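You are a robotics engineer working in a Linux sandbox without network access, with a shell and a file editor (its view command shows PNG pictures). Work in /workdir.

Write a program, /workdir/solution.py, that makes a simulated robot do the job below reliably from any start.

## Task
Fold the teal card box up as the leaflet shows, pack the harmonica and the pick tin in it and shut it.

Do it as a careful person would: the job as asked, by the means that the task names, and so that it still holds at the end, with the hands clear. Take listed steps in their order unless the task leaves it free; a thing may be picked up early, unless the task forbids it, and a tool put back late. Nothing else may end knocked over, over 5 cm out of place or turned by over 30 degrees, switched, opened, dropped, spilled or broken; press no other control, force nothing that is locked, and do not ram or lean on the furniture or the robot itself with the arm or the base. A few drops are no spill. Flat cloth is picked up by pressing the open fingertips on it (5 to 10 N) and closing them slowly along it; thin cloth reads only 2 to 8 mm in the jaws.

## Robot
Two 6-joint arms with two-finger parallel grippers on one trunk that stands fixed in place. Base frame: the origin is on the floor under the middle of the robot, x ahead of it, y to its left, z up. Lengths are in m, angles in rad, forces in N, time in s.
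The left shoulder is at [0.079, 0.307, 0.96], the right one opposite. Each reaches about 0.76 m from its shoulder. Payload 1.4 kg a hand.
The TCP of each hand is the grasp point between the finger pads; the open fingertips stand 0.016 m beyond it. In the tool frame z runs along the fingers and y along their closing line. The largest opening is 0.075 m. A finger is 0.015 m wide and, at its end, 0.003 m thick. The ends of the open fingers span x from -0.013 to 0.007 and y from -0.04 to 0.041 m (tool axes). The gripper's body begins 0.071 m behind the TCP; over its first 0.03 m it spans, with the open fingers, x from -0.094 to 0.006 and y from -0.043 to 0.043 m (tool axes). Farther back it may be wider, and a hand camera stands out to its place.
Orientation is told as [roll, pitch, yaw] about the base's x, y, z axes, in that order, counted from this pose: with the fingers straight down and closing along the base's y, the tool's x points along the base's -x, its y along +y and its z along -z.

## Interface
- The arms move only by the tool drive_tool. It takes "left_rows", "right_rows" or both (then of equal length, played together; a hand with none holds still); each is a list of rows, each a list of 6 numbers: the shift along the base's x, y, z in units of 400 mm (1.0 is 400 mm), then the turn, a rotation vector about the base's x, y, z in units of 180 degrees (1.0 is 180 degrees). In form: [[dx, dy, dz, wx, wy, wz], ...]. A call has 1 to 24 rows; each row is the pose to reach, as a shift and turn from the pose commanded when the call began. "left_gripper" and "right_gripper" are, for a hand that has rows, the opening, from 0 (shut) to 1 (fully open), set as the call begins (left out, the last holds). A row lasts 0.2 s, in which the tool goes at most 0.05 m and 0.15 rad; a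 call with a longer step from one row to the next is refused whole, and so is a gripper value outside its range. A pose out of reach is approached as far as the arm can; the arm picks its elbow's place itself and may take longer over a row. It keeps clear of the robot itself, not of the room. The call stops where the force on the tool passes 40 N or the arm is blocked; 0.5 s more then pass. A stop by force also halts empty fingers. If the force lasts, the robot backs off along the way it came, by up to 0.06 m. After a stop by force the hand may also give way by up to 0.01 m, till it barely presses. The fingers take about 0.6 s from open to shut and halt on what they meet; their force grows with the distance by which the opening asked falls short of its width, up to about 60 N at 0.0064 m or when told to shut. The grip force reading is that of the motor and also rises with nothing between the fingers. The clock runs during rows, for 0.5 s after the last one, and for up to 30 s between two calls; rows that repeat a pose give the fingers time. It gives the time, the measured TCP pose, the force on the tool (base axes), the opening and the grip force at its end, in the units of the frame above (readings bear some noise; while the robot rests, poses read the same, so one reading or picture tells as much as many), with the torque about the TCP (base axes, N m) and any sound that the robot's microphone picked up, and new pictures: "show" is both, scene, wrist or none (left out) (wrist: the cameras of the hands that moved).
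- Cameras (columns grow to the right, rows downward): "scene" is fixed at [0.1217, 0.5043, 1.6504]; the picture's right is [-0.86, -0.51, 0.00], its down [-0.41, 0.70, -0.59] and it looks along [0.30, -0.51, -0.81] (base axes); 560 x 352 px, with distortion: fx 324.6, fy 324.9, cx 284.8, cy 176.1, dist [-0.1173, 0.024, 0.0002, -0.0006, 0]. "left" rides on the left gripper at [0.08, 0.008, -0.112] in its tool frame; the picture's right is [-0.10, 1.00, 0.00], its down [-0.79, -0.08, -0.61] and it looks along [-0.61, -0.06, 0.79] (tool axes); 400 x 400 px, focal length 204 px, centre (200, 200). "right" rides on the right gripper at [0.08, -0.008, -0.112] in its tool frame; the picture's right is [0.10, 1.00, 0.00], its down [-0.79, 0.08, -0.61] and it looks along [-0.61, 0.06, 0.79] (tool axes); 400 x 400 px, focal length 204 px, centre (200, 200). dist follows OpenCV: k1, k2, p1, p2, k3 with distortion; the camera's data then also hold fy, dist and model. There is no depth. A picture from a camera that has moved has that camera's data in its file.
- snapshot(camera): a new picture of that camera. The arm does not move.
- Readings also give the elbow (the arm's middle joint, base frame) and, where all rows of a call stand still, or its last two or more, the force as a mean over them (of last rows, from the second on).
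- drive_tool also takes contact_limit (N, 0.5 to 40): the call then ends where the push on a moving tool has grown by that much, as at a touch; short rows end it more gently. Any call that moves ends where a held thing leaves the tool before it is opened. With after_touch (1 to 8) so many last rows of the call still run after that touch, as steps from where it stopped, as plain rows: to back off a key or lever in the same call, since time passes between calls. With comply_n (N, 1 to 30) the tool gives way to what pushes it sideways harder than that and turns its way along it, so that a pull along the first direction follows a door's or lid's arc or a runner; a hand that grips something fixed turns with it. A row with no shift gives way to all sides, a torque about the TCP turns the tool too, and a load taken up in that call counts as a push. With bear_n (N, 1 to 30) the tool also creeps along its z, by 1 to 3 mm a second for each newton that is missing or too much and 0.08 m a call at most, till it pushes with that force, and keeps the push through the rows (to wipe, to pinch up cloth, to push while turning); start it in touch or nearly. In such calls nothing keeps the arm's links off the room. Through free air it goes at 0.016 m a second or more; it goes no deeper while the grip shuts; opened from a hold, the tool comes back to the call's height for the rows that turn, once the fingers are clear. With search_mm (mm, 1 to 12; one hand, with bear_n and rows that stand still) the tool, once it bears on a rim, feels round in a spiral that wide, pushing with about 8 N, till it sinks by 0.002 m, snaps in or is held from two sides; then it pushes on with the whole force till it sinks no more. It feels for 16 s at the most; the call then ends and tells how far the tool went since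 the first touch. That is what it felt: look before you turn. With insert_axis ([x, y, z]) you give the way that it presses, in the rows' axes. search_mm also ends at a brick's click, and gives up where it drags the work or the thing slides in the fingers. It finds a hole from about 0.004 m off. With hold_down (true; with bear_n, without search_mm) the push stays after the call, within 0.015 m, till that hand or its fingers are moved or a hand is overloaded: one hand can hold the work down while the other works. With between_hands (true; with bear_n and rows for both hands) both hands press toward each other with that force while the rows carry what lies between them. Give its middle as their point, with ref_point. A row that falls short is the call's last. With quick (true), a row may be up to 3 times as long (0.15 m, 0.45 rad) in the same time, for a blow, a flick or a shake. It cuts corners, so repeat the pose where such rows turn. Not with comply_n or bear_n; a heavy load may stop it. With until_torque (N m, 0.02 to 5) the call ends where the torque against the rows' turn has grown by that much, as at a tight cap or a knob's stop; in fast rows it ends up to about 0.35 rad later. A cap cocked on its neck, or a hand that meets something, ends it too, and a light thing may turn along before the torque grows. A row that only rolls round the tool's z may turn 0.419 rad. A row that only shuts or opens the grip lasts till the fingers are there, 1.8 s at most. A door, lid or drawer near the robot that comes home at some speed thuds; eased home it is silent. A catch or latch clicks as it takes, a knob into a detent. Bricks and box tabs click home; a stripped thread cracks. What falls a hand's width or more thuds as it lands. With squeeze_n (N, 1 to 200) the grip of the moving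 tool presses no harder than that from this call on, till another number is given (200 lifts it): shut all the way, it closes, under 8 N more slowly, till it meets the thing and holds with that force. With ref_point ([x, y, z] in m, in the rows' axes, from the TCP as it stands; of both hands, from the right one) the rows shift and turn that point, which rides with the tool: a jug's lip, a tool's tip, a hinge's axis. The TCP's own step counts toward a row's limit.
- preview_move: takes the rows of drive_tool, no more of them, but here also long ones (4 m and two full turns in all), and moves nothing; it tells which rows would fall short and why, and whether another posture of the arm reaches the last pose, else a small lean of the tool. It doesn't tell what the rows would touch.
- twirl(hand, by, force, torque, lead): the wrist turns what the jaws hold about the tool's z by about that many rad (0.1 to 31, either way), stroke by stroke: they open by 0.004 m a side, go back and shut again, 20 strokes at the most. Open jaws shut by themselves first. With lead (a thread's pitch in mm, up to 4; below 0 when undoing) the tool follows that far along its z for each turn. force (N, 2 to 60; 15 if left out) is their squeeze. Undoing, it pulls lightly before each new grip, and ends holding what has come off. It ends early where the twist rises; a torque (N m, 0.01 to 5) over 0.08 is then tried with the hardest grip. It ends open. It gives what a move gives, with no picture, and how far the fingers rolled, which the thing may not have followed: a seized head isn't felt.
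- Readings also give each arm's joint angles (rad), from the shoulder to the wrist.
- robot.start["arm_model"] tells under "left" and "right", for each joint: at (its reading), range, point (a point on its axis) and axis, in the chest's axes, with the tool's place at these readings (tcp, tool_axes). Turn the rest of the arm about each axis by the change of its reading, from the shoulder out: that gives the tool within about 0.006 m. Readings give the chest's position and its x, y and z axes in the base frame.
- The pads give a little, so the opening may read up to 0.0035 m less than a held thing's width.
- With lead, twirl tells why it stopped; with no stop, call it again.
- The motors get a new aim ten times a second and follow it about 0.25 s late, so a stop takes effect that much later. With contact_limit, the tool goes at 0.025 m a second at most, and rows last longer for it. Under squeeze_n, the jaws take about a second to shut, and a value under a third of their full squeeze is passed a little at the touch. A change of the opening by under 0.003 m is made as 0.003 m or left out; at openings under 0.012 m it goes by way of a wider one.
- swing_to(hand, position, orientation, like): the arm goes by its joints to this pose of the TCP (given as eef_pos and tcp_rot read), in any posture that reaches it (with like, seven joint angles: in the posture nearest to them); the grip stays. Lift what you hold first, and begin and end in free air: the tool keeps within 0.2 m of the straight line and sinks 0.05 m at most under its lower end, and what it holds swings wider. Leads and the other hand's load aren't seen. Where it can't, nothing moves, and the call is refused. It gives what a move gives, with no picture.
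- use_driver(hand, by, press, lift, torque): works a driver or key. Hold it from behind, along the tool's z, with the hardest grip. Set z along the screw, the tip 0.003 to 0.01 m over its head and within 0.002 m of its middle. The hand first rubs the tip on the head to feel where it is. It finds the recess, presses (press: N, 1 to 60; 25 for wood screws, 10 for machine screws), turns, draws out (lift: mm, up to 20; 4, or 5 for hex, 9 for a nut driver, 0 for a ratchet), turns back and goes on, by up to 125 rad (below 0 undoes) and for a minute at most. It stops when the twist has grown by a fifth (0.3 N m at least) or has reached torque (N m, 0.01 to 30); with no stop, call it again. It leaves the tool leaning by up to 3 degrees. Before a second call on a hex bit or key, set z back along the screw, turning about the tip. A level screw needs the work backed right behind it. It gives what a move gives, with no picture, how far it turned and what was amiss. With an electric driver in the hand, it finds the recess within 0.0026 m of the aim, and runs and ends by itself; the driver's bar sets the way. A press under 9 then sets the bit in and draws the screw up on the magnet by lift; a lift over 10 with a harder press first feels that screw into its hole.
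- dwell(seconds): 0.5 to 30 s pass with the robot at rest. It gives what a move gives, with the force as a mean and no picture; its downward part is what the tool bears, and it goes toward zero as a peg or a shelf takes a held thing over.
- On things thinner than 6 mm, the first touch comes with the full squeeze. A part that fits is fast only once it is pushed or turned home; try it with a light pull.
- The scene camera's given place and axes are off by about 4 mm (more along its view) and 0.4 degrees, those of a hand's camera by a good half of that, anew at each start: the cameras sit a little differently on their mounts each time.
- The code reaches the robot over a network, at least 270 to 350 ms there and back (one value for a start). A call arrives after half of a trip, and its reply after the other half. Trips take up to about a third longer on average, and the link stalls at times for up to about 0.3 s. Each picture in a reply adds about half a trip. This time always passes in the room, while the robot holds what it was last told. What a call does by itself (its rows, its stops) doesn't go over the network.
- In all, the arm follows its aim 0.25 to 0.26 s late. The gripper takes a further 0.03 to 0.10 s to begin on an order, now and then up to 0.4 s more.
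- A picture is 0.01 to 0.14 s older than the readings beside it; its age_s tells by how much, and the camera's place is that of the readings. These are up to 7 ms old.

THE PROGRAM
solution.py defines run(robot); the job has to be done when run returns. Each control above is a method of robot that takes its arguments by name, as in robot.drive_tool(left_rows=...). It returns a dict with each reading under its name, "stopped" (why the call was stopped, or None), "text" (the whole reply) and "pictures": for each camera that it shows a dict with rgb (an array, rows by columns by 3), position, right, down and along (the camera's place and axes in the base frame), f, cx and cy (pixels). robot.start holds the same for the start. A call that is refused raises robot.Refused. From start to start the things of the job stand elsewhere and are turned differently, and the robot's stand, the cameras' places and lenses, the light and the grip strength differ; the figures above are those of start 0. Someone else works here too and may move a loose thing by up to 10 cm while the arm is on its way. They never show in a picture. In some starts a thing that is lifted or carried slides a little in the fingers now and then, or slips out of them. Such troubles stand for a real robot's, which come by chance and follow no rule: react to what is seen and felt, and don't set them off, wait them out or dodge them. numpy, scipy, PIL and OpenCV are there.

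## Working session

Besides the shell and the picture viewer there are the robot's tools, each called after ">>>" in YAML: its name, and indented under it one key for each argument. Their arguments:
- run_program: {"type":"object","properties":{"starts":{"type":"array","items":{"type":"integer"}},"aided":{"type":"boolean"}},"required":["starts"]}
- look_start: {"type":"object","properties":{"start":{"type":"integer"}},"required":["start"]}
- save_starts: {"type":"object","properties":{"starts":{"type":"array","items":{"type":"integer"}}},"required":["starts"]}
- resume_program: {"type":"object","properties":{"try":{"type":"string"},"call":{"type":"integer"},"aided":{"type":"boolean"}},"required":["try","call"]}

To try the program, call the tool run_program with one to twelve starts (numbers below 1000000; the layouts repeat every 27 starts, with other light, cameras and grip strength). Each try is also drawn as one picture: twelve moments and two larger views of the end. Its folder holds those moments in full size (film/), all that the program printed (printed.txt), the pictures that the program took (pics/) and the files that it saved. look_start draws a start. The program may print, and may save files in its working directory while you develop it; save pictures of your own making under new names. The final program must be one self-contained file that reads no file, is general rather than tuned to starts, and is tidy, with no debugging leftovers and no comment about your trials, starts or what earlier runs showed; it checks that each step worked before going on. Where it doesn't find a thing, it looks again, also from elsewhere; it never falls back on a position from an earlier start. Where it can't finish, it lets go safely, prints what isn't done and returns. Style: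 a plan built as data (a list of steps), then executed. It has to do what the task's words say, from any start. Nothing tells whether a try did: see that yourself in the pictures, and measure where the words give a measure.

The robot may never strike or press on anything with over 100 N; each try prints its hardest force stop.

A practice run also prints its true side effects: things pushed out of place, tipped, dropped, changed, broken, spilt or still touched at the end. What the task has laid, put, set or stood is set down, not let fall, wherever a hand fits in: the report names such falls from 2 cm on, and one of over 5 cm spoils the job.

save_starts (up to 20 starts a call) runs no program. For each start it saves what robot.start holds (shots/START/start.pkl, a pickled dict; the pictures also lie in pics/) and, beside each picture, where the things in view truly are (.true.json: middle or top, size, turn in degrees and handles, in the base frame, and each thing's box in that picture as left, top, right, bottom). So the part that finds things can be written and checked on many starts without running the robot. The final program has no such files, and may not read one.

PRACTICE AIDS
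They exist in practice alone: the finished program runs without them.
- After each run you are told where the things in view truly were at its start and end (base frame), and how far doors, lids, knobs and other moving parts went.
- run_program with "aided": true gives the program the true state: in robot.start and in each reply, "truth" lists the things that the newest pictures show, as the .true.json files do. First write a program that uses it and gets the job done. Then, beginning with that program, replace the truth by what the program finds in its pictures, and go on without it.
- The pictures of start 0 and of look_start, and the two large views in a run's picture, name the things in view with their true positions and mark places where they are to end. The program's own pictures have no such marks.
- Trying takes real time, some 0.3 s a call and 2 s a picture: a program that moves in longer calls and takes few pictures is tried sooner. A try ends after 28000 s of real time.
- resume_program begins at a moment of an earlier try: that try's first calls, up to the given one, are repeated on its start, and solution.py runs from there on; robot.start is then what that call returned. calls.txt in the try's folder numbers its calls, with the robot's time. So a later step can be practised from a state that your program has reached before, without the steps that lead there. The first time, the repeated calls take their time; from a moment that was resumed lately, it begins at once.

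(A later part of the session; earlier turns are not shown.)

```bash
cd /workdir; cat v/p4_job.py v/p6_plan.py
```

```text
# ---------------------------------------------------------------- what the robot knows

def level_tool(heading):
    """Fingers straight down, the hand's camera standing out toward a heading."""
    c, s = cos_sin(heading)
    return vec([[c, s, 0], [s, -c, 0], [0, 0, -1]])


def tool(hand, lean=0, to=0, roll=0):
    """A hand's orientation in the box frame.

    Its camera stands toward the bearing `roll` and its wrist leans toward the bearing `to`.
    Bearing 0 is the box's front, and 90 the hand's own side.
    """
    return leaning(rot_z(to * SIDE[hand]) @ [0, -1, 0], lean) @ level_tool(roll * SIDE[hand] - 90)


def on_table(xy, height=0):
    return vec([xy[0], xy[1], TABLE + height])


FACING = rot_z(-90)  # the box frame's axes when the box's front faces the robot
SURVEY = {hand: Pose(on_table((0.41, -0.2 * SIDE[hand]), 0.22), FACING @ tool(hand, 5, 0, 10)) for hand in HANDS}
ASIDE = {hand: Pose(on_table((0.32, -0.34 * SIDE[hand]), 0.18), DOWN) for hand in HANDS}
LOOKOUTS = [(0.41, 0.24, 10), (0.49, 0.22, 0), (0.4, 0.3, 50), (0.36, 0.15, -20), (0.4, 0.06, 0)]  # x, y, roll
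# lean, to, roll, and the fingertips' place: ahead of the box, to the hand's side of it, above it
CALIBRATION = [(15, 40, 0, -40, 20, 95), (25, 70, 60, 0, 50, 75), (25, 60, 110, 0, 50, 65),
               (30, 90, 30, -40, 60, 105), (8, 40, 60, -40, 70, 65), (20, 20, -50, -50, 10, 75)]


class Job(Hands):
    """The hands, together with what the cameras have shown of the box and the things."""

    def __init__(self, robot):
        super().__init__(robot)
        self.box = None
        self.things = {}
        self.bends = {}  # how far each side was last bent over
        self.scene_change = np.zeros(6)

    def angle(self, panel):
        return np.degrees(self.box[SLOT[panel]])

    def axes(self):
        return turn([0, 0, self.box[2]])

    def at(self, x, y, z, rot, force=NO_FORCE, spot=TIP):
        """The pose that is given in the box frame."""
        axes = self.axes()
        return Pose(on_table(self.box) + axes @ [x, y, z] / 1000, axes @ rot, axes @ force, spot)

    def in_box(self, point):
        return (point - on_table(self.box)) @ self.axes() * 1000

    def tip(self, hand, spot=TIP):
        return self.in_box(self.true_pose(hand, spot).point)

    def go(self, hand, *way, grip=None, **options):
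        self.move({hand: way}, None if grip is None else {hand: grip}, **options)

    def corrected(self, view, offset, mount):
        """A hand camera's true pose, by its arm's joint offsets and its place on the mount."""
        change, shift = self.arm[view.name].correction(read_joints(view.reading, view.name), offset)
        place = view.given.place + read_pose(view.reading, view.name).rot @ mount
        return Camera(change @ place + shift, change @ view.given.axes)

    def correct(self, view):
        if view.name == 'scene':
            view.camera = Camera(view.given.place + self.scene_change[:3], turn(self.scene_change[3:]) @ view.given.axes)
        else:
            view.camera = self.corrected(view, self.arm[view.name].offset, self.arm[view.name].mount)
        return view

    def view(self, camera):
        return self.correct(View(camera, self.call('snapshot', camera=camera)['pictures'][camera], self.reading))

    def survey(self):
        """Pictures of the whole table, from both hands and from the fixed camera."""
        for hand in HANDS:
            self.swing(hand, SURVEY[hand])
        self.grip(dict.fromkeys(HANDS, 0), hold=1)
        return [self.view(camera) for camera in (*HANDS, 'scene')]

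    def calibration_views(self):
        views, centre = [], np.clip(self.box[:2], (0.41, -0.05), (0.45, 0.05))
        for hand in HANDS:
            self.swing(OTHER[hand], ASIDE[OTHER[hand]])
            for lean, to, roll, ahead, aside, above in CALIBRATION:
                point = on_table(centre + vec([ahead, -aside * SIDE[hand]]) / 1000, above / 1000)
                if self.swing(hand, Pose(point, FACING @ tool(hand, lean, to, roll))):
                    views.append(self.view(hand))
        self.swing('right', ASIDE['right'])
        return views + [self.view('scene')]

    def calibrate(self, views):
        """Finds the arms' joint offsets and the flat blank's place together; tells the views that fit."""
        for rough in (True, False):
            sightings = []
            for view in map(self.correct, views):
                result = fit_camera(view, self.box, rough)
                if result.share > 0.7:
                    slack = np.repeat((1e-4, 1e-4) if view.name == 'scene' else (0.0016, 0.005), 3)
                    covariance = np.linalg.inv(result.information[-6:, -6:] * 4) + np.diag(slack ** 2)
                    weight = np.linalg.cholesky(np.linalg.inv(covariance)).T
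                    sightings.append((view, result.state, result.cameras[0], weight))
            start = self.box[:3].copy()
            spread = np.r_[0.05, 0.05, 0.1, ([0.025] * 6 + [0.0025] * 3) * 2, [0.003] * 3, [0.005] * 3]

            def adopt(unknowns):
                self.box[:3] = start + unknowns[:3]
                for hand, part in zip(HANDS, unknowns[3:21].reshape(2, 9)):
                    self.arm[hand].offset, self.arm[hand].mount = part[:6], part[6:]
                self.scene_change = unknowns[21:]

            def error(view, state, seen, weight):
                change, camera = turn([0, 0, self.box[2] - state[2]]), self.correct(view).camera
                place, axes = change @ (seen.place - on_table(state)) + on_table(self.box), change @ seen.axes
                shift = camera.place - place + (camera.axes[:, 2] - axes[:, 2]) * view.lever()
                return weight @ np.r_[shift, turn_of(camera.axes @ axes.T)]

            def misfit(unknowns):
                adopt(unknowns)
                return np.concatenate([unknowns / spread, *[error(*sighting) for sighting in sightings]])

            adopt(least_squares(misfit, np.zeros(len(spread)), x_scale=0.01, loss='soft_l1', f_scale=2).x)
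        self.aim = {hand: self.true_pose(hand) for hand in HANDS}
        return [sighting[0].name for sighting in sightings if norm(error(*sighting)) < 8]

    def step_aside(self, hand):
        self.go(hand, self.risen(hand, 0.13)[1], ASIDE[hand], step=0.045)

    def stand_back(self, ahead):
        """Takes both hands to where their cameras see the box from either side."""
        centre = np.clip(self.box[:2], (0.36, -0.1), (0.45, 0.1))
        poses = {hand: Pose(on_table(centre + (ahead, 0) - SIDE[hand] * vec([0.03, 0.09]), 0.18),
                            FACING @ tool(hand, 25, 80, 70)) for hand in HANDS}
        with suppress(Hitch):
            self.move({hand: [self.risen(hand, 0.11)[1], poses[hand]] for hand in HANDS}, dict.fromkeys(HANDS, 0),
                      step=0.045, hold=1)
        for hand in sorted(self.adrift):
            self.swing(hand, poses[hand])

    def look(self, outcomes=()):
        """Finds the box again and sees which of some outcomes, each a set of angles, has come about."""
        for ahead, span, turns in ((0.03, 0.05, range(-12, 13, 3)), (0.0, 0.2, range(-60, 61, 4)),
                                   (0.06, 0.25, range(-180, 180, 4))):
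            self.stand_back(ahead)
            views = [self.view(camera) for camera in HANDS]
            if self.track(views, outcomes, span, turns) > 0.75:
                return
        raise Hitch('the box cannot be made out')

    def track(self, views, outcomes, span, turns):
        result = recognise(views, self.box, outcomes, span, turns)
        if result.share > 0.75:
            self.box = result.state
        return result.share

    def spot(self, name, hand, centre, span):
        score, thing = spot_thing(self.view(hand), KINDS[name], centre, span)
        if score > KINDS[name].least_score:
            self.things[name] = thing
        return score > KINDS[name].least_score

    def find(self, name, near=None):
        """Looks for a thing: from where its hand is, if it should lie near, and then from elsewhere."""
        own = KINDS[name].hand
        if near is not None and self.spot(name, own, near.xy, 0.12):
            return
        for hand in (own, OTHER[own]):
            self.step_aside(OTHER[hand])
            self.go(hand, self.risen(hand, 0.18)[1], grip=0)
            for x, y, roll in LOOKOUTS:
                point = on_table((x, -y * SIDE[hand]), 0.2)
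                if (self.swing(hand, Pose(point, FACING @ tool(hand, 10, 20, roll)))
                        and self.spot(name, hand, vec([0.45, -0.2 * SIDE[hand]]), 0.28)):
                    return
        self.things.pop(name, None)
        raise Hitch(f'the {name} is not to be seen')

    def let_go(self):
        """Eases off, opens the fingers and takes both hands up."""
        for attempt in (partial(self.move, {hand: self.risen(hand)[:1] for hand in HANDS}),
                        partial(self.grip, {hand: min(1, self.width(hand) / MAX_OPENING + 0.35) for hand in HANDS}),
                        partial(self.move, {hand: self.risen(hand, 0.13) for hand in HANDS})):
            try:
                attempt()
            except (Hitch, self.robot.Refused):
                self.adrift.update(HANDS)


# ---------------------------------------------------------------- the plan

# outcomes: the angles that a try may leave, the one intended first; place: where the box has to lie for it
Step = namedtuple('Step', 'name act is_done outcomes place tries', defaults=((), None, 3))


def folded(panels, least, most=180):
    return lambda job: all(least <= job.angle(panel) <= most for panel in panels)


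def either(panels, *angles):
    return [dict(zip(panels, np.atleast_1d(option))) for option in angles]


def is_clear(job, name):
    return name in job.things and clearance(job, name, job.things[name]) > 0.015


def is_creased(job):
    return job.angle('front wall') > 40 and job.angle('wall top') + job.angle('inner wall') > 30


def is_locked(job):
    return is_standing(job.box) and job.clicks > 0


PLAN = [
    Step('find the blank', find_blank, lambda job: job.box is not None, None),
    *[Step(f'find the {name}', partial(Job.find, name=name), lambda job, name=name: name in job.things, None)
      for name in KINDS],
    *[Step(f'clear the {name} away', partial(set_aside, name=name), partial(is_clear, name=name)) for name in KINDS],
    Step('lay the blank in place', slide_blank, partial(lies_at, place=WORK_PLACE), tries=12),
    *[Step(f'fold the {hand} side up', partial(fold_side, hand=hand), folded([hand + ' side'], 81),
           either([hand + ' side', *ears_of(hand)], (85, -10, -10), (55, 0, 0)), WORK_PLACE, 5) for hand in HANDS],
    *[Step(f'fold the {hand} ears in', partial(fold_ears, hand=hand), folded(ears_of(hand), SHUT_EAR),
           either(ears_of(hand), (85, 85)), WORK_PLACE) for hand in HANDS],
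    Step('start the front wall', start_front_wall, folded(['front wall'], 15), either(FRONT, (24, 1, 1)), WORK_PLACE),
    Step('fold the wall top over', crease_wall_top, is_creased, CREASED, WORK_PLACE),
    Step('lock the inner wall', lock_front_wall, is_locked,
         [LOCKED, *CREASED, *either(FRONT, (52, 52, 58))], WORK_PLACE, 5),
    Step('fold the back wall up', start_back_wall, folded(['back wall'], 18), either(BACK, (23, 5))),
    *[Step(f'fold the {hand} wing', partial(fold_wing, hand=hand), folded([hand + ' lid wing'], 88),
           either([hand + ' lid wing'], 94, 60), LID_PLACE) for hand in HANDS],
    Step('fold the lid flap', fold_flap, folded(['lid flap'], 45),
         either(BACK + ['lid flap'], (35, 8, 58), (35, 8, 20), (45, 25, 58)), LID_PLACE),
    *[Step(f'pack the {name}', partial(pack, name=name), partial(is_packed, name=name), tries=4) for name in KINDS],
    Step('turn the box', partial(move_box, place=SHUT_PLACE), partial(lies_at, place=SHUT_PLACE)),
    Step('shut the lid', shut_lid, folded(BACK, 82, 100),
         either(BACK + ['lid flap'], (89, 92, 88), (47, 45, 62), (85, 75, 95), (45, 25, 58))),
]


def attempt(job, step, act):
    """Does one thing for a step, lets go if it goes wrong, and looks at what has come of it."""
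    outcomes = step.outcomes
    try:
        outcomes = act(job) or outcomes
    except (Hitch, job.robot.Refused) as trouble:
        print(f'{step.name}: {trouble}')
        job.let_go()
    if outcomes is not None:
        job.look(outcomes)


def carry_out(job, step):
    """Tries a step until its check holds; tells whether it does."""
    for _ in range(step.tries):
        if step.is_done(job):
            return True
        if step.place is not None and not lies_at(job, step.place, 0.025, 10):
            attempt(job, step._replace(outcomes=()), partial(shift_box, place=step.place))
        attempt(job, step, step.act)
    return step.is_done(job)


def run(robot):
    job, left_to_do = Job(robot), list(PLAN)
    try:
        while left_to_do and carry_out(job, left_to_do[0]):
            del left_to_do[0]
    except (Hitch, robot.Refused) as trouble:
        print(f'{left_to_do[0].name}: {trouble}')
    if left_to_do:
        job.let_go()
        print('Not done:', '; '.join(step.name for step in left_to_do))
    else:
        print('The box is folded, packed and shut.')
```

```bash
cd /workdir; sed -n 1,330p v/p5_steps.py
```

```text
# ---------------------------------------------------------------- laying the blank in place

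WORK_PLACE = vec([0.412, 0, -np.pi / 2])  # while the walls are folded
LID_PLACE = vec([0.365, 0, -np.pi / 2])  # while the lid's edges are folded and the box is packed
SHUT_PLACE = vec([0.385, -0.02, 0])  # while the lid is shut
PRESS_SPOTS = [vec([side * x, y, 0]) / 1000 for side in (-1, 1)
               for x, y in ((111, -82), (110, 80), (99, 164), (55, -135), (45, 226))]


def find_blank(job):
    views = job.survey()
    guesses = [search(views, flat_blank(0.45, 0, 0), 0.25, range(yaw, yaw + 60, 4)) for yaw in range(0, 360, 60)]
    job.box = max(guesses, key=lambda guess: sum(fit_camera(view, guess, True).merit for view in views))
    names = job.calibrate(views + job.calibration_views())
    if min(map(names.count, HANDS)) < 4:
        job.box = None


def on_blank(place, point):
    return on_table(place) + turn([0, 0, place[2]]) @ point


def next_place(place, share=1):
    """Where one stroke, or a share of it, takes the blank on its way to the work place."""
    middle = on_blank(place, BLANK_MIDDLE)
    middle = middle + (on_blank(WORK_PLACE, BLANK_MIDDLE) - middle) * share
    yaw = place[2] + np.clip(wrap(WORK_PLACE[2] - place[2], 2 * np.pi), -0.75, 0.75) * share
    return np.r_[(middle - turn([0, 0, yaw]) @ BLANK_MIDDLE)[:2], yaw]


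def to_shoulder(hand, point):
    return vec([0.06, -0.3 * SIDE[hand]]) - point[:2]


def heading_of(direction):
    return np.degrees(np.arctan2(direction[1], direction[0]))


def reaching(hand, point, force=NO_FORCE):
    """A fingertip pose that comes easily to an arm."""
    toward = to_shoulder(hand, point)
    lean = np.interp(norm(toward), (0.35, 0.58), (15, 33))
    return Pose(point, leaning(toward, lean) @ level_tool(heading_of(toward)), force)


def plan_stroke(place):
    """The two fingertips' tracks for the longest stroke that both arms can make."""
    for share in (1.2, 1, 0.8, 0.6, 0.4, 0.25):
        places = [next_place(place, share * k / 4) for k in range(5)]
        tracks = [vec([on_blank(p, spot) for p in places]) for spot in PRESS_SPOTS]
        usable = {hand: [track for track in tracks if track[:, 0].min() > 0.305 and norm(track[-1] - track[0]) < 0.15
                         and max(norm(to_shoulder(hand, point)) for point in track) < 0.575] for hand in HANDS}
        pairs = [(left, right) for left in usable['left'] for right in usable['right']
                 if (left - right)[:, 1].min() > 0.11 and norm(left - right).min() > 0.17]
        if pairs:
            return dict(zip(HANDS, max(pairs, key=lambda pair: (pair[0] - pair[1])[:, 1].min())))
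    raise Hitch('the blank is out of reach')


def slide_blank(job):
    """Slides the blank toward the work place under two fingertips pressed on its small panels."""
    tracks, press = plan_stroke(job.box[:3]), vec([0, 0, -5])
    for hand, track in tracks.items():
        tracks[hand] = track - unit(track[1] - track[0]) * min(0.008, 0.1 * norm(track[-1] - track[0]))
    job.move({hand: [reaching(hand, track[0] + [0, 0, z]) for z in (0.06, 0.01)] for hand, track in tracks.items()},
             dict.fromkeys(HANDS, 0), step=0.045)
    job.move({hand: [reaching(hand, track[0], press)] for hand, track in tracks.items()}, step=0.007)
    job.move({hand: [reaching(hand, b, press + 2.5 * unit(b - a)) for a, b in zip(track, track[1:])]
              for hand, track in tracks.items()}, step=0.015)
    job.settle(*HANDS)
    before, after = [vec(points) for points in ([tracks[hand][0] for hand in HANDS], [job.aim[hand].point for hand in HANDS])]
    job.move({hand: job.risen(hand, 0.05) for hand in HANDS})
    change = 0.8 * wrap(heading_of(after[0] - after[1]) - heading_of(before[0] - before[1]))
    centre = before.mean(0) + 0.8 * (after - before).mean(0) + rot_z(change) @ (on_table(job.box) - before.mean(0))
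    job.box[:3] = centre[0], centre[1], job.box[2] + np.radians(change)


def lies_at(job, place, shift=0.014, degrees=5):
    return norm(job.box[:2] - place[:2]) < shift and abs(wrap(np.degrees(job.box[2] - place[2]))) < degrees


# ---------------------------------------------------------------- the walls

SHUT_EAR = 74


def pressing(job, x, y, force, rot):
    """The way down onto the flat card, to hold it there."""
    return [job.at(x, y, z, rot) for z in (75, 14, 0)] + [job.at(x, y, 0, rot, (0, 0, -force))]


def shift_box(job, place):
    """Slides the open box back to a place under two fingertips pressed on its base."""
    def ways():
        return {hand: pressing(job, SIDE[hand] * 54, 0, 5, tool(hand, 20, 90)) for hand in HANDS}

    job.move(ways(), dict.fromkeys(HANDS, 0))
    start = job.box[:3].copy()
    change = np.r_[place[:2] - start[:2], wrap(place[2] - start[2], 2 * np.pi)]
    for share in (0.5, 1.05):
        job.box[:3] = start + change * share
        job.move({hand: way[-1:] for hand, way in ways().items()}, step=0.015)
    job.settle(*HANDS)
    job.move({hand: job.risen(hand) for hand in HANDS})


def fold_side(job, hand):
    """Pries a side's edge off the table, gets under it and folds it well over, as card springs back."""
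    side, other, panel = SIDE[hand], OTHER[hand], hand + ' side'
    finger, start = fingertip(-side * 0.5), job.angle(hand + ' side')

    def at(x, z, lean, outward=0, upward=0):
        return job.at(side * x, 0, z, tool(hand, lean, 90), (side * outward, 0, upward), finger)

    def arc(angle, radius, lean, along=0, inward=0):
        c, s = cos_sin(angle)
        return at(86.5 + radius * c, radius * s, lean, -inward * c - along * s, along * c - inward * s)

    job.move({other: pressing(job, -side * 20, 0, 17, tool(other, 25, 80)), hand: [at(150, 70, 12), at(148, 25, 12)]},
             {other: 0, hand: 0.5})
    if start < 9:
        job.go(hand, at(147, 8, 8), at(146, 0, 8), at(146, 0, 8, 0, -7), step=0.02)
        held_at = job.true_pose(other).point
        job.go(hand, at(132, 0, 8, -13, -7), step=0.012)
        job.go(hand, arc(5, 45, 8, 3, 13), arc(15, 45, 8, 4.5, 13), arc(28, 45, 8, 5.5, 13), step=0.025)
        for lift in (7, 8.5, 10):
            if job.tip(hand, finger)[2] < 22:
                job.go(hand, arc(28, 45, 8, lift, 13))
        job.box[:2] += (job.true_pose(other).point - held_at)[:2]  # the prying has slid the blank a little
        job.go(hand, arc(25, 47, 8), at(150, 30, 15))
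    job.go(hand, at(149, 10, 25), at(148, 0, 25), at(146, 0, 25, 0, -3), at(130, 0, 25, -4, -2), step=0.015)
    job.go(hand, arc(15, 44, 25, 2.5, 4), arc(30, 44, 35, 2.5, 2), arc(50, 43, 40, 2.5), step=0.02)
    end = job.bends[panel] = min(168, job.bends[panel] + (87 - start) / 0.7) if start > 74 else 160
    job.go(hand, *[arc(angle, radius, 40, 2.5) for angle, radius in ((70, 41), (90, 39), (110, 38), (130, 38), (end, 38))])
    job.steer({hand: unit(job.aim[hand].force)})
    job.grip({hand: 0.5}, hold=8)
    job.go(hand, arc(125, 40, 40), arc(95, 40, 40), arc(70, 43, 40), at(130, 45, 35), at(135, 85, 25))
    job.go(other, *job.risen(other))


def fold_ear(job, hand, ear):
    """Takes an ear between the fingers and swings it well past square."""
    side, end = SIDE[hand], -1 if 'front' in ear else 1
    hinge, start = 86.5 + 22 / np.tan(np.radians(job.angle(hand + ' side'))), job.angle(ear)

    def at(angle, z=22, hand_angle=None):
        c, s = cos_sin(angle)
        hand_angle = angle if hand_angle is None else hand_angle
        lean = np.interp(hand_angle, (20, 60), (0, 20)) if end < 0 else np.interp(hand_angle, (100, 150), (24, 0))
        rot = rot_z(side * end * hand_angle) @ rot_x(end * lean) @ tool(hand, roll=90 - 90 * end)
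        return job.at(side * (hinge - 36 * s), end * (53.3 + 36 * c), z, rot)

    first = max(start, 22) if end < 0 else start
    job.go(hand, at(start, 80, first), at(start, 22, first), grip=0.6)
    job.go(hand, at(first), grip=0.07, hold=2)
    job.go(hand, *[at(angle) for angle in np.linspace(first, 150, 7)[1:]])
    job.grip({hand: 0}, hold=10)
    job.go(hand, *[at(angle) for angle in np.linspace(150, 92, 4)[1:]], grip=0.15)
    job.go(hand, at(92, 80), grip=0.4)


def ears_of(hand):
    return hand + ' front ear', hand + ' back ear'


def fold_ears(job, hand):
    other, ears = OTHER[hand], [ear for ear in ears_of(hand) if job.angle(ear) < SHUT_EAR]
    job.go(other, *pressing(job, SIDE[other] * 50, 0, 14, tool(other, 18, 90)), grip=0)
    for ear in ears:
        fold_ear(job, hand, ear)
    job.go(other, *job.risen(other))


def tilt_box(job, wall, grasp, angles, slide, place):
    """Holds the box by both sides and tilts it over a wall, so that the table folds that wall up."""
    y, depth, lean = grasp

    def on_side(hand, radius):
        angle = job.angle(hand + ' side')
        c, s = cos_sin(angle)
        rot = rot_y(SIDE[hand] * (90 - angle)) @ rot_x(lean) @ tool(hand)
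        return job.at(SIDE[hand] * (86.5 + radius * c), y, radius * s, rot)

    job.move({hand: [on_side(hand, 90), on_side(hand, depth)] for hand in HANDS}, dict.fromkeys(HANDS, 0.4))
    job.grip(dict.fromkeys(HANDS, 0), hold=4)
    held, axes = dict(job.aim), job.axes()
    crease = on_blank(job.box, vec([*PANELS[wall].crease, 0]) / 1000)

    def tilted(hand, angle):
        change = turn(axes[:, 0] * np.radians(angle) * -PANELS[wall].axis[0])
        shift = axes @ [0, -slide * min(1, 1.5 * angle / angles[-1]), 5] / 1000
        return Pose(crease + shift + change @ (held[hand].point - crease), change @ held[hand].rot)

    job.move({hand: [tilted(hand, angle) for angle in angles] for hand in HANDS}, hold=8, carrying=True)
    back = {hand: [tilted(hand, angle) for angle in angles[-3:0:-1]] for hand in HANDS}
    job.box[:3] = place
    job.move({hand: back[hand] + [on_side(hand, depth + 4), on_side(hand, depth)] for hand in HANDS}, carrying=True)
    job.grip(dict.fromkeys(HANDS, 0.4))
    job.move({hand: [on_side(hand, 90)] for hand in HANDS})


def start_front_wall(job):
    tilt_box(job, 'front wall', (-8, 14, -8), (5, 15, 25, 35, 45, 52), 0, WORK_PLACE)


FRONT = ['front wall', 'wall top', 'inner wall']
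ROLL_X, ROLL_OPENING = 21, 0.72
CREASED = [dict(zip(FRONT, angles)) for angles in ((52, 42, 8), (52, 38, 28), (45, 5, 5))]
LEVEL = (90, 75, 15)  # the angles at which the inner wall lies level over the ears


def on_inner_wall(job, angles, force=0, gap=0, opening=ROLL_OPENING):
    """The right hand with one finger on the inner wall's outer face, the other out in front."""
    slopes = np.cumsum(angles)
    y, z = vec(cos_sin(slopes)) @ [47.3, 6.7, 36]
    inward = vec(cos_sin(slopes[-1])[::-1])
    tilt, lean = np.interp(slopes[-1], (150, 185), (24, 0)), np.interp(slopes[-1], (150, 200), (30, 24))
    return job.at(ROLL_X, *[-56.5 - y, z] - (1 + gap) * inward, rot_x(tilt) @ tool('right', lean, 90, 90),
                  (0, *force * inward), fingertip(-opening))


def push_inner_wall(job):
    """Holds the base, raises the front wall and pushes the inner wall over until it is about level."""
    rot, angles = tool('right', 42, 88, 90), vec([job.angle(panel) for panel in FRONT])

    def arc(angle, radius, force=0, spot=TIP):
        c, s = cos_sin(angle)
        return job.at(ROLL_X, -56.5 - radius * c, radius * s, rot, (0, force * s, force * c), spot)

    job.move({'left': pressing(job, -32, 20, 18, tool('left', 24, 100, 58)),
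              'right': [job.at(90, -150, 115, rot), job.at(ROLL_X, -168, 95, rot)]}, dict.fromkeys(HANDS, 0))
    if sum(angles) < 60:
        job.go('right', job.at(ROLL_X, -166, 16, rot), arc(14, 98, 2), arc(30, 92, 3), arc(50, 88, 2), arc(70, 88, 1),
               arc(80, 90, 1), step=0.025)
        job.go('right', arc(78, 90, spot=fingertip(-ROLL_OPENING)), grip=ROLL_OPENING)
        angles = vec([72, 5, 5])
    upright = [90, *angles[1:]]
    job.go('right', on_inner_wall(job, angles, gap=5), grip=ROLL_OPENING)
    job.go('right', *[on_inner_wall(job, way, 1) for way in np.linspace(angles, upright, 3)],
           *[on_inner_wall(job, way, 3.5) for way in np.linspace(upright, LEVEL, 6)[1:]], step=0.01, hold=1)


def crease_and_leave(job):
    """Presses the wall top's crease in and lets the wall spring back; tells how it may then stand."""
    job.go('right', on_inner_wall(job, LEVEL, 13), step=0.01, hold=4)
    job.go('right', on_inner_wall(job, LEVEL), on_inner_wall(job, (90, 50, 5)), on_inner_wall(job, (65, 45, 5), gap=8))
    job.go('right', *job.risen('right', 0.12))
    job.go('left', *job.risen('left'))
    return CREASED


def crease_wall_top(job):
    push_inner_wall(job)
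    return crease_and_leave(job)


def press_tabs_home(job):
    """The right hand's pinch holds the tabs over their slots, and eases while the left presses on the wall top."""
    rot, clicks = tool('left', 35, 90), job.clicks
    for shift in (4, 11, -3):
        job.grip({'right': 0})
        y = job.tip('right')[1] + shift
        job.go('left', *[job.at(x, y, z, rot) for x, z in ((-76, 72), (-62, 56), (-62, 49))], step=0.02)
        for force in (10, 22):
            if job.tip('left')[2] > 41:
                job.go('left', job.at(-62, y, 48, rot, (0, 0, -force)), step=0.015, hold=2)
        job.grip({'right': 0.165})
        job.go('left', job.at(-62, y, 48, rot), job.at(-76, y, 72, rot))
        if job.clicks > clicks:
            break


def lock_front_wall(job):
    """Rolls the inner wall down over the ears, pinches it to the front wall and presses its tabs home."""
    beside = job.at(-130, -30, 110, tool('left', 35, 90))
    if is_standing(job.box):
        job.go('left', beside, grip=0)
        take_front_wall(job, 'right', ROLL_X, 24)
    else:
        push_inner_wall(job)
        if job.tip('right', fingertip(-ROLL_OPENING))[2] > 55:
            return crease_and_leave(job)
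        holding = tool('left', 24, 100, 58)
        job.go('left', job.at(-32, 20, 0, holding), job.at(-42, 22, 14, holding), job.at(-72, 22, 58, holding), beside)
        for fold, force, opening in ((10, 7, 0.68), (25, 7, 0.6), (42, 6, 0.5), (55, 5, 0.4), (70, 4, 0.28)):
            pose = on_inner_wall(job, (90, 92, fold), opening=opening)
            job.go('right', pose._replace(force=vec([0, 0, -force])), grip=opening, hold=2)
        pose = on_inner_wall(job, (90, 92, 85), opening=0.14)
        job.go('right', pose._replace(force=vec([0, 0, -3])), grip=0, hold=4)
    if job.width('right') > 0.005:
        press_tabs_home(job)
    job.go('right', job.aim['right']._replace(force=NO_FORCE))
    job.grip({'right': 1})
    job.go('right', *job.risen('right', 0.09))


def start_back_wall(job):
    tilt_box(job, 'back wall', (25, 20, 53), (7, 16, 26, 36, 46, 56, 66), 45, LID_PLACE)


BACK = ['back wall', 'lid']


# ---------------------------------------------------------------- the lid

def behind(slope, radius, above=0):
    """Y and Z of a point on, or above, the back wall and lid as they lie open at a slope."""
    c, s = cos_sin(slope)
    return 56.7 + radius * c - above * s, radius * s + above * c


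def fold_wing(job, hand):
    """One hand presses the lid on the table while the other sweeps its wing flat."""
    side, other, slope = SIDE[hand], OTHER[hand], job.angle('back wall')
    wing, y = hand + ' lid wing', 168

    def on_lid(angle, above=0, force=0):
        lid_y, lid_z = behind(angle, 85)
        return job.at(side * 5, lid_y, lid_z + 1 + above, tool(other, 27, 55), (0, 0, -force))

    def at(x, y, z, lean, force=NO_FORCE):
        return job.at(side * x, y, z, tool(hand, lean, 78), force)

    def arc(angle, radius, lean, force=0):
        c, s = cos_sin(angle)
        return at(82 + radius * c, y, radius * s + 2, lean, (-side * force * s, 0, force * c))

    job.go(hand, at(170, y, 100, 45), at(150, y, 45, 45), at(106, y, 5, 45), grip=0, step=0.04)
```

```bash
cd /workdir; sed -n 331,570p v/p5_steps.py; cat v/dev.py
```

```text
    job.go(other, on_lid(slope, 80), on_lid(slope, 5), grip=0)
    job.move({other: [on_lid(slope / 2, 0, 2), on_lid(0, 0, 5), on_lid(0, 0, 17)],
              hand: [at(100, y, 6, 45), at(100, y, 8, 45, (-side * 2, 0, 0.5))]}, step=0.02)
    job.go(hand, *[arc(angle, 30, lean, force) for angle, lean, force in (
        (30, 45, 4), (60, 42, 4), (90, 38, 4), (115, 35, 4), (135, 35, 5), (155, 35, 7), (176, 35, 12))],
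        step=0.02, hold=2)
    job.go(hand, *[arc(angle, 33, 35) for angle in (165, 140, 110, 80)], at(110, y, 60, 35), at(135, y - 20, 120, 35))
    job.go(other, on_lid(0), on_lid(slope / 2), on_lid(slope, 5), on_lid(slope, 90))


def take_front_wall(job, hand, x, lean):
    rot = tool(hand, lean, 90, 90)
    job.go(hand, job.at(SIDE[hand] * x, -53.2, 95, rot), job.at(SIDE[hand] * x, -53.2, 26, rot), grip=0.45)
    job.grip({hand: 0}, hold=4)


def leave_front_wall(job, hand):
    job.go(hand, job.aim[hand]._replace(force=NO_FORCE))
    job.grip({hand: 0.45})
    job.go(hand, *job.risen(hand, 0.095))


def fold_flap(job):
    """Raises the lid by its flap, and turns the flap down between the fingers."""
    slope, rot = job.angle('back wall'), tool('left', 35, 90, 90)

    def hook(angle, force, below=22, beyond=0, opening=0.8):
        (y, z), (c, s) = behind(angle, 188), cos_sin(angle)
        return job.at(-30, y + beyond, z - below, rot_x(np.interp(angle, (45, 80), (10, 0))) @ rot,
                      (0, -force * s, force * c), fingertip(opening))

    def bent(angle, fold, depth=16):
        c, s = cos_sin(fold)
        return job.at(-30, *behind(angle, 150 + depth * c, depth * s), rot_x(angle - 90 + fold) @ rot)

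    job.go('left', job.at(-150, 60, 170, tool('left', 35, 85, 45)), step=0.045)
    take_front_wall(job, 'right', 50, 44)
    job.go('right', job.aim['right']._replace(force=vec([0, 0, -3])))
    job.go('left', hook(slope, 0, -45, 16), hook(slope, 0, 22, 16), grip=0.8)
    job.go('left', *[hook(angle, 1) for angle in np.linspace(slope + 5, 86, 4)], step=0.02)
    for opening in (0.55, 0.3, 0):
        job.go('left', hook(86, 1, opening=opening), grip=opening)
    job.go('left', *[bent(np.interp(fold, (0, 80), (86, 55)), fold) for fold in np.linspace(0, 115, 6)], hold=6)
    job.go('left', bent(48, 90), bent(48, 60))
    job.grip({'left': 0.3})
    job.go('left', bent(48, 60, 70), job.at(-120, 70, 190, tool('left', 25, 85, 70)))
    leave_front_wall(job, 'right')


def move_box(job, place):
    """Takes the box by its front wall and sets it down at a place."""
    job.step_aside('right')
    take_front_wall(job, 'left', 20, 22)
    start, held = job.box[:3].copy(), job.aim['left']
    way = []
    for share, lift in ((0, 0.003), (0.33, 0.003), (0.67, 0.003), (1, 0.003), (1, 0)):
        change = turn([0, 0, wrap(place[2] - start[2], 2 * np.pi) * share])
        centre = on_table(start + (place - start) * share, lift)
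        way.append(Pose(centre + change @ (held.point - on_table(start)), change @ held.rot))
    job.go('left', *way, step=0.02, carrying=True)
    job.box[:3] = place
    leave_front_wall(job, 'left')
    job.go('left', *job.risen('left', 0.15))


def shut_lid(job):
    """The left hand brings the lid over and down while the right one tucks its flap in."""
    x, finger, right_rot = 50, fingertip(-1.08), rot_x(49) @ tool('right', roll=-90)
    wall, lid = job.angle('back wall'), job.angle('lid')

    def on_lid(wall, lid, force=0, gap=0):
        c, s = cos_sin(wall + lid)
        point = vec(behind(wall, 46.9)) + vec([c, s]) * 72 + vec([s, -c]) * (1 + gap)
        lean = np.interp(wall + lid, (40, 60, 120, 135, 160, 180), (44, 50, 50, 47, 28, 12))
        return job.at(x, *point, rot_x(-lean) @ tool('left', 5, 90, 90), (0, -force * s, force * c), finger)

    def on_flap(lid, fold, force=0, gap=1):
        (c, s), (flap_c, flap_s) = cos_sin(lid), cos_sin(lid + fold - 90)
        point = vec([56.7 - 103.2 * s, 47.3 + 103.2 * c]) - vec([flap_c, flap_s]) * 27 + vec([-flap_s, flap_c]) * gap
        return job.at(x, *point, right_rot, (0, force * flap_s, -force * flap_c))

    def tuck(lid, fold, push):
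        flap, forward = on_flap(lid, fold, push), job.axes() @ [0, -1, 0]
        held = on_lid(90, lid, 1)
        extra = job.aim['left'].force - forward * (job.aim['left'].force @ forward)
        job.move({'left': [held._replace(force=extra + forward * (1 - flap.force @ forward))], 'right': [flap]},
                 step=0.015, hold=1)
        job.steer({'left': held.force, 'right': unit(flap.force)}, beyond=0.002)

    behind_lid = on_lid(wall, lid, gap=22)
    job.move({'left': [behind_lid._replace(point=np.r_[behind_lid.point[:2], TABLE + 0.18])],
              'right': [job.at(86.5, -40, 120, right_rot)]}, {'left': 1, 'right': 0})
    job.go('right', job.at(86.5, -14, 60, right_rot), job.at(86.5, -14, 48, right_rot),
           job.at(86.5, -14, 48, right_rot, (1, 0, -14)))
    job.go('left', behind_lid._replace(point=behind_lid.point + job.axes() @ [0, 0.02, 0.045]), on_lid(wall, lid, gap=14))
    job.go('left', *[on_lid(angle, lid, 1.5) for angle in np.linspace(wall + 5, 90, 4)], step=0.02)
    job.go('left', *[on_lid(90, angle, 4) for angle in (15, 30, 40) if angle > lid], on_lid(90, 48, 3), step=0.012, hold=2)
    job.go('right', job.at(86.5, -14, 48, right_rot), job.at(88, -26, 58, right_rot), job.at(100, -85, 85, right_rot),
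           job.at(x, -85, 120, right_rot), on_flap(48, 59, gap=14))
    job.move({'left': [on_lid(90, 50, 2.5)], 'right': [on_flap(50, 70, 2.5)]}, step=0.015)
    tuck(53, 90, 4)
    tuck(57, 111, 5)
    for lid, fold in ((64, 111), (71, 109)):
        job.move({'left': [on_lid(90, lid)._replace(force=job.aim['left'].force)],
                  'right': [on_flap(lid, fold, norm(job.aim['right'].force))]}, step=0.015, hold=1)
    job.move({'left': [on_lid(90, 80, 4)], 'right': [job.at(x, -75, 66, right_rot)]}, step=0.015)
    job.move({'left': [on_lid(90, 88, 3)],
              'right': [job.at(70, -70, 76, right_rot), job.at(84, -36, 72, right_rot)]}, step=0.015)
    job.move({'left': [on_lid(90, 88)], 'right': [job.at(84, -36, 48, right_rot), job.at(84, -36, 48, right_rot, (0, 0, -13))]},
             step=0.012, hold=2)
    job.go('right', job.at(84, -36, 48, right_rot), job.at(84, -60, 70, right_rot), job.at(84, -90, 80, right_rot))
    job.go('left', *[on_lid(90, lid, gap=2) for lid in (85, 70, 55, 40)], on_lid(70, 40, gap=20), step=0.02)
    job.move({hand: job.risen(hand, 0.17) for hand in HANDS})


# ---------------------------------------------------------------- the harmonica and the pick tin

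Grasp = namedtuple('Grasp', 'rot heading lean opening')


def footprint(name, thing):
    """Points along a thing's middle line; it covers half its width around them."""
    kind = KINDS[name]
    return thing.xy + np.outer(np.linspace(-0.5, 0.5, 5) * (kind.length - kind.width), cos_sin(thing.heading))


def clearance(job, name, thing):
    """How far a thing lies from the blank's whole course and from where the hands will work."""
    places = [job.box[:3]]
    for _ in range(5):
        places += [next_place(places[-1], share) for share in (0.25, 0.5, 0.75, 1)]
    points = footprint(name, thing)
    course = np.concatenate([(EDGE[::4] @ turn([0, 0, place[2]]).T)[:, :2] + place[:2] for place in places])
    return min(norm(course - points[:, None]).min(), abs(points[:, 1]).min() - 0.19) - KINDS[name].width / 2


def obstacles(job, name):
    """Points over which a finger cannot come down: the box's raised panels and the other thing."""
    card = placed(panel_frames(job.box), EDGE, EDGE_OWNER)
    ring = vec(cos_sin(np.arange(0, 360, 20))).T
    others = [point + ring * KINDS[other].width / 2
              for other, thing in job.things.items() if other != name for point in footprint(other, thing)]
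    return np.concatenate([card[card[:, 2] > TABLE + 0.008, :2], *others])


def grasp_for(job, name, thing):
    """The best way to take a thing across its width: upright, and with room for the fingers."""
    kind, options, around = KINDS[name], [], obstacles(job, name)
    toward = to_shoulder(kind.hand, thing.xy)
    is_round = kind.length == kind.width
    for heading in heading_of(toward) + np.arange(-75, 76, 15) if is_round else thing.heading + vec([0, 180]):
        fingers = thing.xy + np.outer((1, -1), cos_sin(heading + 90)) * (kind.width / 2 + 0.008)
        room = min(norm(around - fingers[:, None]).min(), 0.025)
        for lean in range(0, 50, 5):
            rot = leaning(toward, lean) @ level_tool(heading)
            joints, miss = job.arm[kind.hand].solve(Pose(on_table(thing.xy, 0.004), rot))
            cost = miss * 2e4 + lean + 100 * abs(rot[2, 1]) + 3 * abs(joints[5]) - 2000 * room
            options.append((cost, Grasp(rot, heading, lean, min(kind.width + 0.008 + 0.8 * room, MAX_OPENING))))
            if miss < 1e-4:
                break
    return min(options, key=lambda option: option[0])[1]


def take(job, name):
    """Grasps a thing, looking at it once more from close by."""
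    kind = KINDS[name]
    hand = kind.hand
    job.step_aside(OTHER[hand])
    for _ in range(4):
        thing = job.things[name]
        grasp = grasp_for(job, name, thing)
        job.go(hand, *[Pose(on_table(thing.xy, z), grasp.rot) for z in (0.13, 0.075)], grip=1, step=0.045)
        job.find(name, near=thing)
        if norm(job.things[name].xy - thing.xy) < 0.02 and abs(wrap(job.things[name].heading - thing.heading, 180)) < 15:
            break
    thing = job.things[name]
    grasp = grasp_for(job, name, thing)
    lowest = 0.004 + abs(grasp.rot[2, 1]) * grasp.opening / 2
    job.go(hand, *[Pose(on_table(thing.xy, z), grasp.rot) for z in (0.06, 0.04, 0.025, 0.012, lowest)],
           grip=grasp.opening / MAX_OPENING, step=0.02)
    if job.true_pose(hand).point[2] > TABLE + lowest + 0.009:
        raise Hitch('the fingers did not get down beside the ' + name)
    job.grip({hand: 0}, hold=4)
    if abs(job.width(hand) - kind.width + 0.001) > 0.005:
        raise Hitch('the fingers missed the ' + name)
    return grasp


def carry(job, name, goal, lift):
    """Takes a thing over to a place and sets it down there, or else puts it back."""
    kind = KINDS[name]
    hand, grasp, thing = kind.hand, take(job, name), job.things[name]
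    held, along = job.true_pose(hand), vec([*cos_sin(grasp.heading), 0])
    foot = on_table(held.point + along * (along @ (on_table(thing.xy) - held.point)))
    spot, level = TIP + (foot - held.point) @ held.rot, turn(along * np.arcsin(held.rot[2, 1])) @ grasp.rot
    easy = heading_of(to_shoulder(hand, (thing.xy + goal.xy) / 2))
    swivel = wrap(goal.heading - easy) - wrap(grasp.heading - easy)

    def on_way(share, height, force=0):
        return Pose(on_table(foot[:2] + (goal.xy - foot[:2]) * share, height), rot_z(swivel * share) @ level,
                    vec([0, 0, -force]), spot)

    def set_down(start, end):
        job.go(hand, *[on_way(share, lift) for share in (start, 0.5, end)], carrying=True)
        if job.width(hand) < kind.width - 0.006:
            raise Hitch(f'the {name} slipped out')
        job.go(hand, on_way(end, 0.009), on_way(end, 0, 1.5), step=0.012, carrying=True)
        return job.true_pose(hand, spot).point[2] < TABLE + 0.012

    job.things[name] = goal if set_down(0, 1) or not set_down(1, 0) else thing
    job.grip({hand: (kind.width + 0.008) / MAX_OPENING})
    job.go(hand, *job.risen(hand, 0.09))
    job.find(name, near=job.things[name])


def set_aside(job, name):
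    """Lays a thing beside the work place, out of the blank's way."""
    y = -SIDE[KINDS[name].hand]
    spots = [Thing(vec([x, y * far]), 180) for x in (0.4, 0.44) for far in (0.25, 0.28, 0.31, 0.34)]
    spot = max(spots, key=lambda s: min(clearance(job, name, s), 0.05) - 0.05 * norm(s.xy - job.things[name].xy))
    carry(job, name, spot, 0.015)


def pack(job, name):
    if grasp_for(job, name, job.things[name]).lean > 15:
        set_aside(job, name)
    x, y, heading = KINDS[name].in_box
    carry(job, name, Thing(on_blank(job.box, vec([x, y, 0]) / 1000)[:2], heading + np.degrees(job.box[2])), 0.064)


def is_packed(job, name):
    x, y, _ = vec([job.in_box(on_table(point)) for point in footprint(name, job.things[name])]).T
    half = KINDS[name].width * 500
    return abs(x).max() + half < 80 and y.min() - half > -44 and y.max() + half < 56


def find_things(job):
    for name in KINDS:
        job.find(name)


# ================================================================ development only
import pickle, time, os, traceback
from scipy.spatial import ConvexHull
np.set_printoptions(precision=3,suppress=True,linewidth=200)
CFG=dict(resume=None,stop=None,use_truth=False,item_truth=False,check=True,only=None,spy=False)
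_log=open('log.txt','w'); REC=[]; N=[0]; STEP=['']
import builtins
def say(*a): builtins.print(*a,file=_log,flush=True)
def short(n): return ''.join(w[0] for w in n.split())
def fmt(v): return ','.join(f'{a:.0f}' for a in v)
_call=Hands.call
def call(self,control,**k):
    try: o=_call(self,control,**k)
    except self.robot.Refused as e: say('  REFUSED',control,str(e)[:300]); raise
    N[0]+=1
    if control=='snapshot': return o
    extra=[l for l in o['text'].split('\n') if not l.startswith(('left','right','chest','time:','stops so far')) or 'out of reach' in l]
    m=f"#{N[0]} {o['time']:.0f}s "
    for h in HANDS:
        if h+'_rows' in k or k.get('hand')==h:
            if self.box is None or control!='drive_tool': m+=f"{control[:5]} {h[0]} {fmt(self.true_pose(h).point*1e3)} "
            else: a=self.aim[h]; m+=f"{h[0]} {fmt(self.tip(h,a.spot))} aim {fmt(self.in_box(a.point))} f {fmt(a.force@self.axes())} w{o[h+'_width']*1e3:.1f} | "
    say(m,*extra); return o
Hands.call=call
_view=Job.view
def view(self,c):
    V=_view(self,c); V.truth={t['name']:t for t in self.reading.get('truth',[])}; V.n=N[0]
    REC.append(dict(kind='view',n=N[0],step=STEP[0],name=c,picture=V.picture,reading={k:v for k,v in V.reading.items() if k not in('pictures','truth','text','arm_model')},camera=tuple(V.camera),truth=V.truth,box=None if self.box is None else self.box.copy()))
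    return V
Job.view=view
def true_state(self,views):
    T={}; s=self.box.copy()
    for V in views: T.update(V.truth)
    b=T.get('teal card box')
    if b: s[:2]=b['centre'][:2]; s[2]+=np.radians(wrap(b['yaw']-np.degrees(s[2])))
    known=[]
    for n in SLOT:
        if 'teal card box '+n in T: s[SLOT[n]]=np.radians(T['teal card box '+n]['now']); known.append(n)
    return s,known,b
def show_state(s,known=SLOT): return f'({s[0]*1e3:.0f},{s[1]*1e3:.0f},{np.degrees(s[2]):.1f}) '+' '.join(f'{short(n)}={np.degrees(s[SLOT[n]]):.0f}' for n in known if abs(s[SLOT[n]])>.03)
_track=Job.track
def track(self,views,loose,*a,**k):
    prior=self.box.copy(); t=time.time(); r=_track(self,views,loose,*a,**k); t=time.time()-t
    REC.append(dict(kind='track',ns=[V.n for V in views],prior=prior,loose=list(loose),step=STEP[0],args=(a,k),result=self.box.copy()))
    if any(V.truth for V in views):
        s,known,b=true_state(self,views); d=self.box-s
        say('   TRUE',show_state(s,known),'' if b is None else f"tilt {b['tilt']}" if b['tilt'] else '','' if b else 'NOBOX')
        say(f'   err ({d[0]*1e3:.1f},{d[1]*1e3:.1f},{np.degrees(d[2]):.1f})',*[f'{short(n)}{np.degrees(d[SLOT[n]]):+.0f}' for n in known if abs(d[SLOT[n]])>.05],f'[{t:.1f}s]',f'share {r:.2f}')
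        if CFG['use_truth']: self.box=s
    else: say('   SEEN',show_state(self.box),f'[{t:.1f}s]',f'share {r:.2f}')
    return r
Job.track=track
_cal=Job.calibrate
def calibrate(self,views):
    t=time.time(); r=_cal(self,views); say('calibrated',len(r),'of',len(views),show_state(self.box),f'[{time.time()-t:.1f}s]')
    for h in HANDS: say('  ',h,np.round(np.degrees(self.arm[h].offset),1),np.round(self.arm[h].mount*1e3,1))
    if views[0].truth: s=true_state(self,views[-4:])[0]; say('   err',np.round((self.box-s)[:3]*[1e3,1e3,57.3],1))
    return r
Job.calibrate=calibrate
def find_truth(self,name,near=None):
    for c in (KINDS[name].hand,'scene',OTHER[KINDS[name].hand]):
        t=self.view(c).truth.get(name)
        if t: self.things[name]=Thing(vec(t['centre'][:2]),t['yaw']); say('   ITEM',name,t['centre'],t['yaw'],t['tilt'],'in box',fmt(self.in_box(vec(t['centre'])))); return
    say('   ITEM unseen',name)
    if near is None: raise Hitch('unseen')
_spot=spot_thing
def spot_thing(view,kind,centre,span):
    sc,th=_spot(view,kind,centre,span); name=[n for n in KINDS if KINDS[n] is kind][0]; t=view.truth.get(name)
    say(f'   SPOT #{view.n} {name} {sc:.2f} at {fmt(th.xy*1e3)} {th.heading}',f"true {fmt(vec(t['centre'])*1e3)} {t['yaw']} tilt {t['tilt']}" if t else ''); return sc,th
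_HC={}
def hand_geo(w):
    k=round(w*1e3)
    if k not in _HC:
        P=[]; E=[]
        for h in hand_hulls(k*1e-3)+CAMERA_HULLS:
            c=ConvexHull(h); E.append(c.equations)
            for tri in c.simplices:
                for a,b in ((0,1),(1,2),(0,2)): P.append(np.linspace(h[tri[a]],h[tri[b]],5))
        _HC[k]=(np.unique(np.round(np.concatenate(P),4),axis=0),E)
    return _HC[k]
def hull_dist(P,pose,w):
    L=(P-pose.point)@pose.rot; return min((L@e[:,:3].T+e[:,3]).max(1).min() for e in hand_geo(w)[1])
_drive=Hands.drive
def drive(self,rows,grips):
    if CFG['check'] and self.box is not None:
        W={h:grips[h+'_gripper']*.075 if h+'_gripper' in grips else self.width(h) for h in HANDS}; n=len(next(iter(rows.values()))); idx=sorted(set(list(range(0,n,3))+[n-1])); worst=(1,0); msg={}
        C={h:self.arm[h].commands([rows[h][i] for i in idx],read_joints(self.reading,h)) if h in rows else [self.command[h]]*len(idx) for h in HANDS}
        for j,i in enumerate(idx):
            a,b=C['left'][j],C['right'][j]
            if norm(a.point-b.point)<.25: worst=min(worst,(min(hull_dist(hand_geo(W['left'])[0]@a.rot.T+a.point,b,W['right']),hull_dist(hand_geo(W['right'])[0]@b.rot.T+b.point,a,W['left'])),i))
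            for h in rows:
                p=about(rows[h][i],np.zeros(3)); G=hand_geo(W[h])[0]; low=(G[G[:,2]<0]@p.rot.T+p.point)[:,2].min()-TABLE
                if low<.002: msg[h+' table']=f'{low*1e3:.0f}@{i}'
                c,wr=p.point+p.rot@[.08,0,-.112],p.point+p.rot@[-.044,0,-.24]
                if c[0]<.19 or wr[0]<.19: msg[h+' body']=f'{c[0]:.2f},{wr[0]:.2f}@{i}'
                q,e=self.arm[h].solve(rows[h][i],np.clip(read_joints(self.reading,h),self.arm[h].low,self.arm[h].high))
                if e>.002: msg[h+' reach']=f'{e*1e3:.0f}@{i}/{n} {np.round(q,2)}'
        if worst[0]<.022: msg['hands']=f'{worst[0]*1e3:.0f}@{worst[1]}/{n}'
        if msg: say('  !!',msg)
    r=_drive(self,rows,grips)
    if CFG['spy'] and any(k in STEP[0] for k in CFG['spy']):
        V=[self.view(h) for h in rows]; s,known,b=true_state(self,V); say('      spy',show_state(s,[n for n in known if abs(s[SLOT[n]]-self.box[SLOT[n]])>.04]),b and b['tilt'] or '')
    return r
Hands.drive=drive
def dump(job,index):
    d={k:v for k,v in job.__dict__.items() if k not in('robot','reading','arm','aim','command','things')}
    d['arm']={h:a.__dict__ for h,a in job.arm.items()}
    for k in('aim','command','things'): d[k]={h:tuple(p) for h,p in getattr(job,k).items()}
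    pickle.dump((index,N[0],d),open(f'state_{N[0]}.pkl','wb'))
def load(robot,f):
    index,N[0],d=pickle.load(open(f,'rb')); job=Job.__new__(Job); job.__dict__.update(d); job.robot=robot; job.reading=robot.start; job.__dict__.setdefault('squeeze',200)
    job.arm={h:Arm.__new__(Arm) for h in HANDS}
    for h in HANDS: job.arm[h].__dict__.update(d['arm'][h])
    for k,c in(('aim',Pose),('command',Pose),('things',Thing)): setattr(job,k,{h:c(*p) for h,p in d[k].items()})
    return index,job
def find_state(robot):
    import glob
    if robot.start['time']==0: return None
    out=[]
    for f in glob.glob('/workdir/runs/*/calls.txt'):
        d=os.path.dirname(f)
        if int(os.path.basename(d)[:3])<68: continue
        for l in open(f):
            w=l.split()
            if len(w)>1 and w[0].isdigit() and abs(float(w[1])-robot.start['time'])<.26 and os.path.exists(f'{d}/state_{w[0]}.pkl'):
                c=pickle.load(open(f'{d}/state_{w[0]}.pkl','rb'))[2]['command']
                out.append((abs(float(w[1])-robot.start['time'])+5*sum(norm(c[h][0]-vec(robot.start[h+'_eef_pos'])) for h in HANDS),f'{d}/state_{w[0]}.pkl'))
    return min(out)[1]
def run(robot):
    if CFG['item_truth']: Job.find=find_truth
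    t0=time.time()
    if CFG['resume']=='auto': CFG['resume']=find_state(robot); say('resume',CFG['resume'])
    first,job=load(robot,CFG['resume']) if CFG['resume'] else (0,Job(robot))
    try:
        if CFG['only']: return CFG['only'](job)
        if CFG.get('first'): first=[CFG['first'] in p.name for p in PLAN].index(True)
        for index,step in list(enumerate(PLAN))[first:]:
            if CFG['stop'] and CFG['stop'] in step.name: break
            STEP[0]=step.name; act=step.act
            def act(job,act=act): dump(job,index); say(f'== [{N[0]}] {step.name} (real {time.time()-t0:.0f}s)'); return act(job)
            if not carry_out(job,step._replace(act=act,tries=min(step.tries,CFG.get('tries',99)) if step.tries<9 else step.tries)): say('FAILED',step.name); print('FAILED',step.name); job.let_go(); break
        else: say('ALL DONE'); print('ALL DONE')
        dump(job,index)
    except Exception as e: say(traceback.format_exc()[-900:]); builtins.print("CRASH",repr(e))
    finally: pickle.dump(REC,open('rec.pkl','wb')); say(f'real {time.time()-t0:.0f}s')
import builtins
def print(*a): say('PRINT',*a); builtins.print(*a)
```

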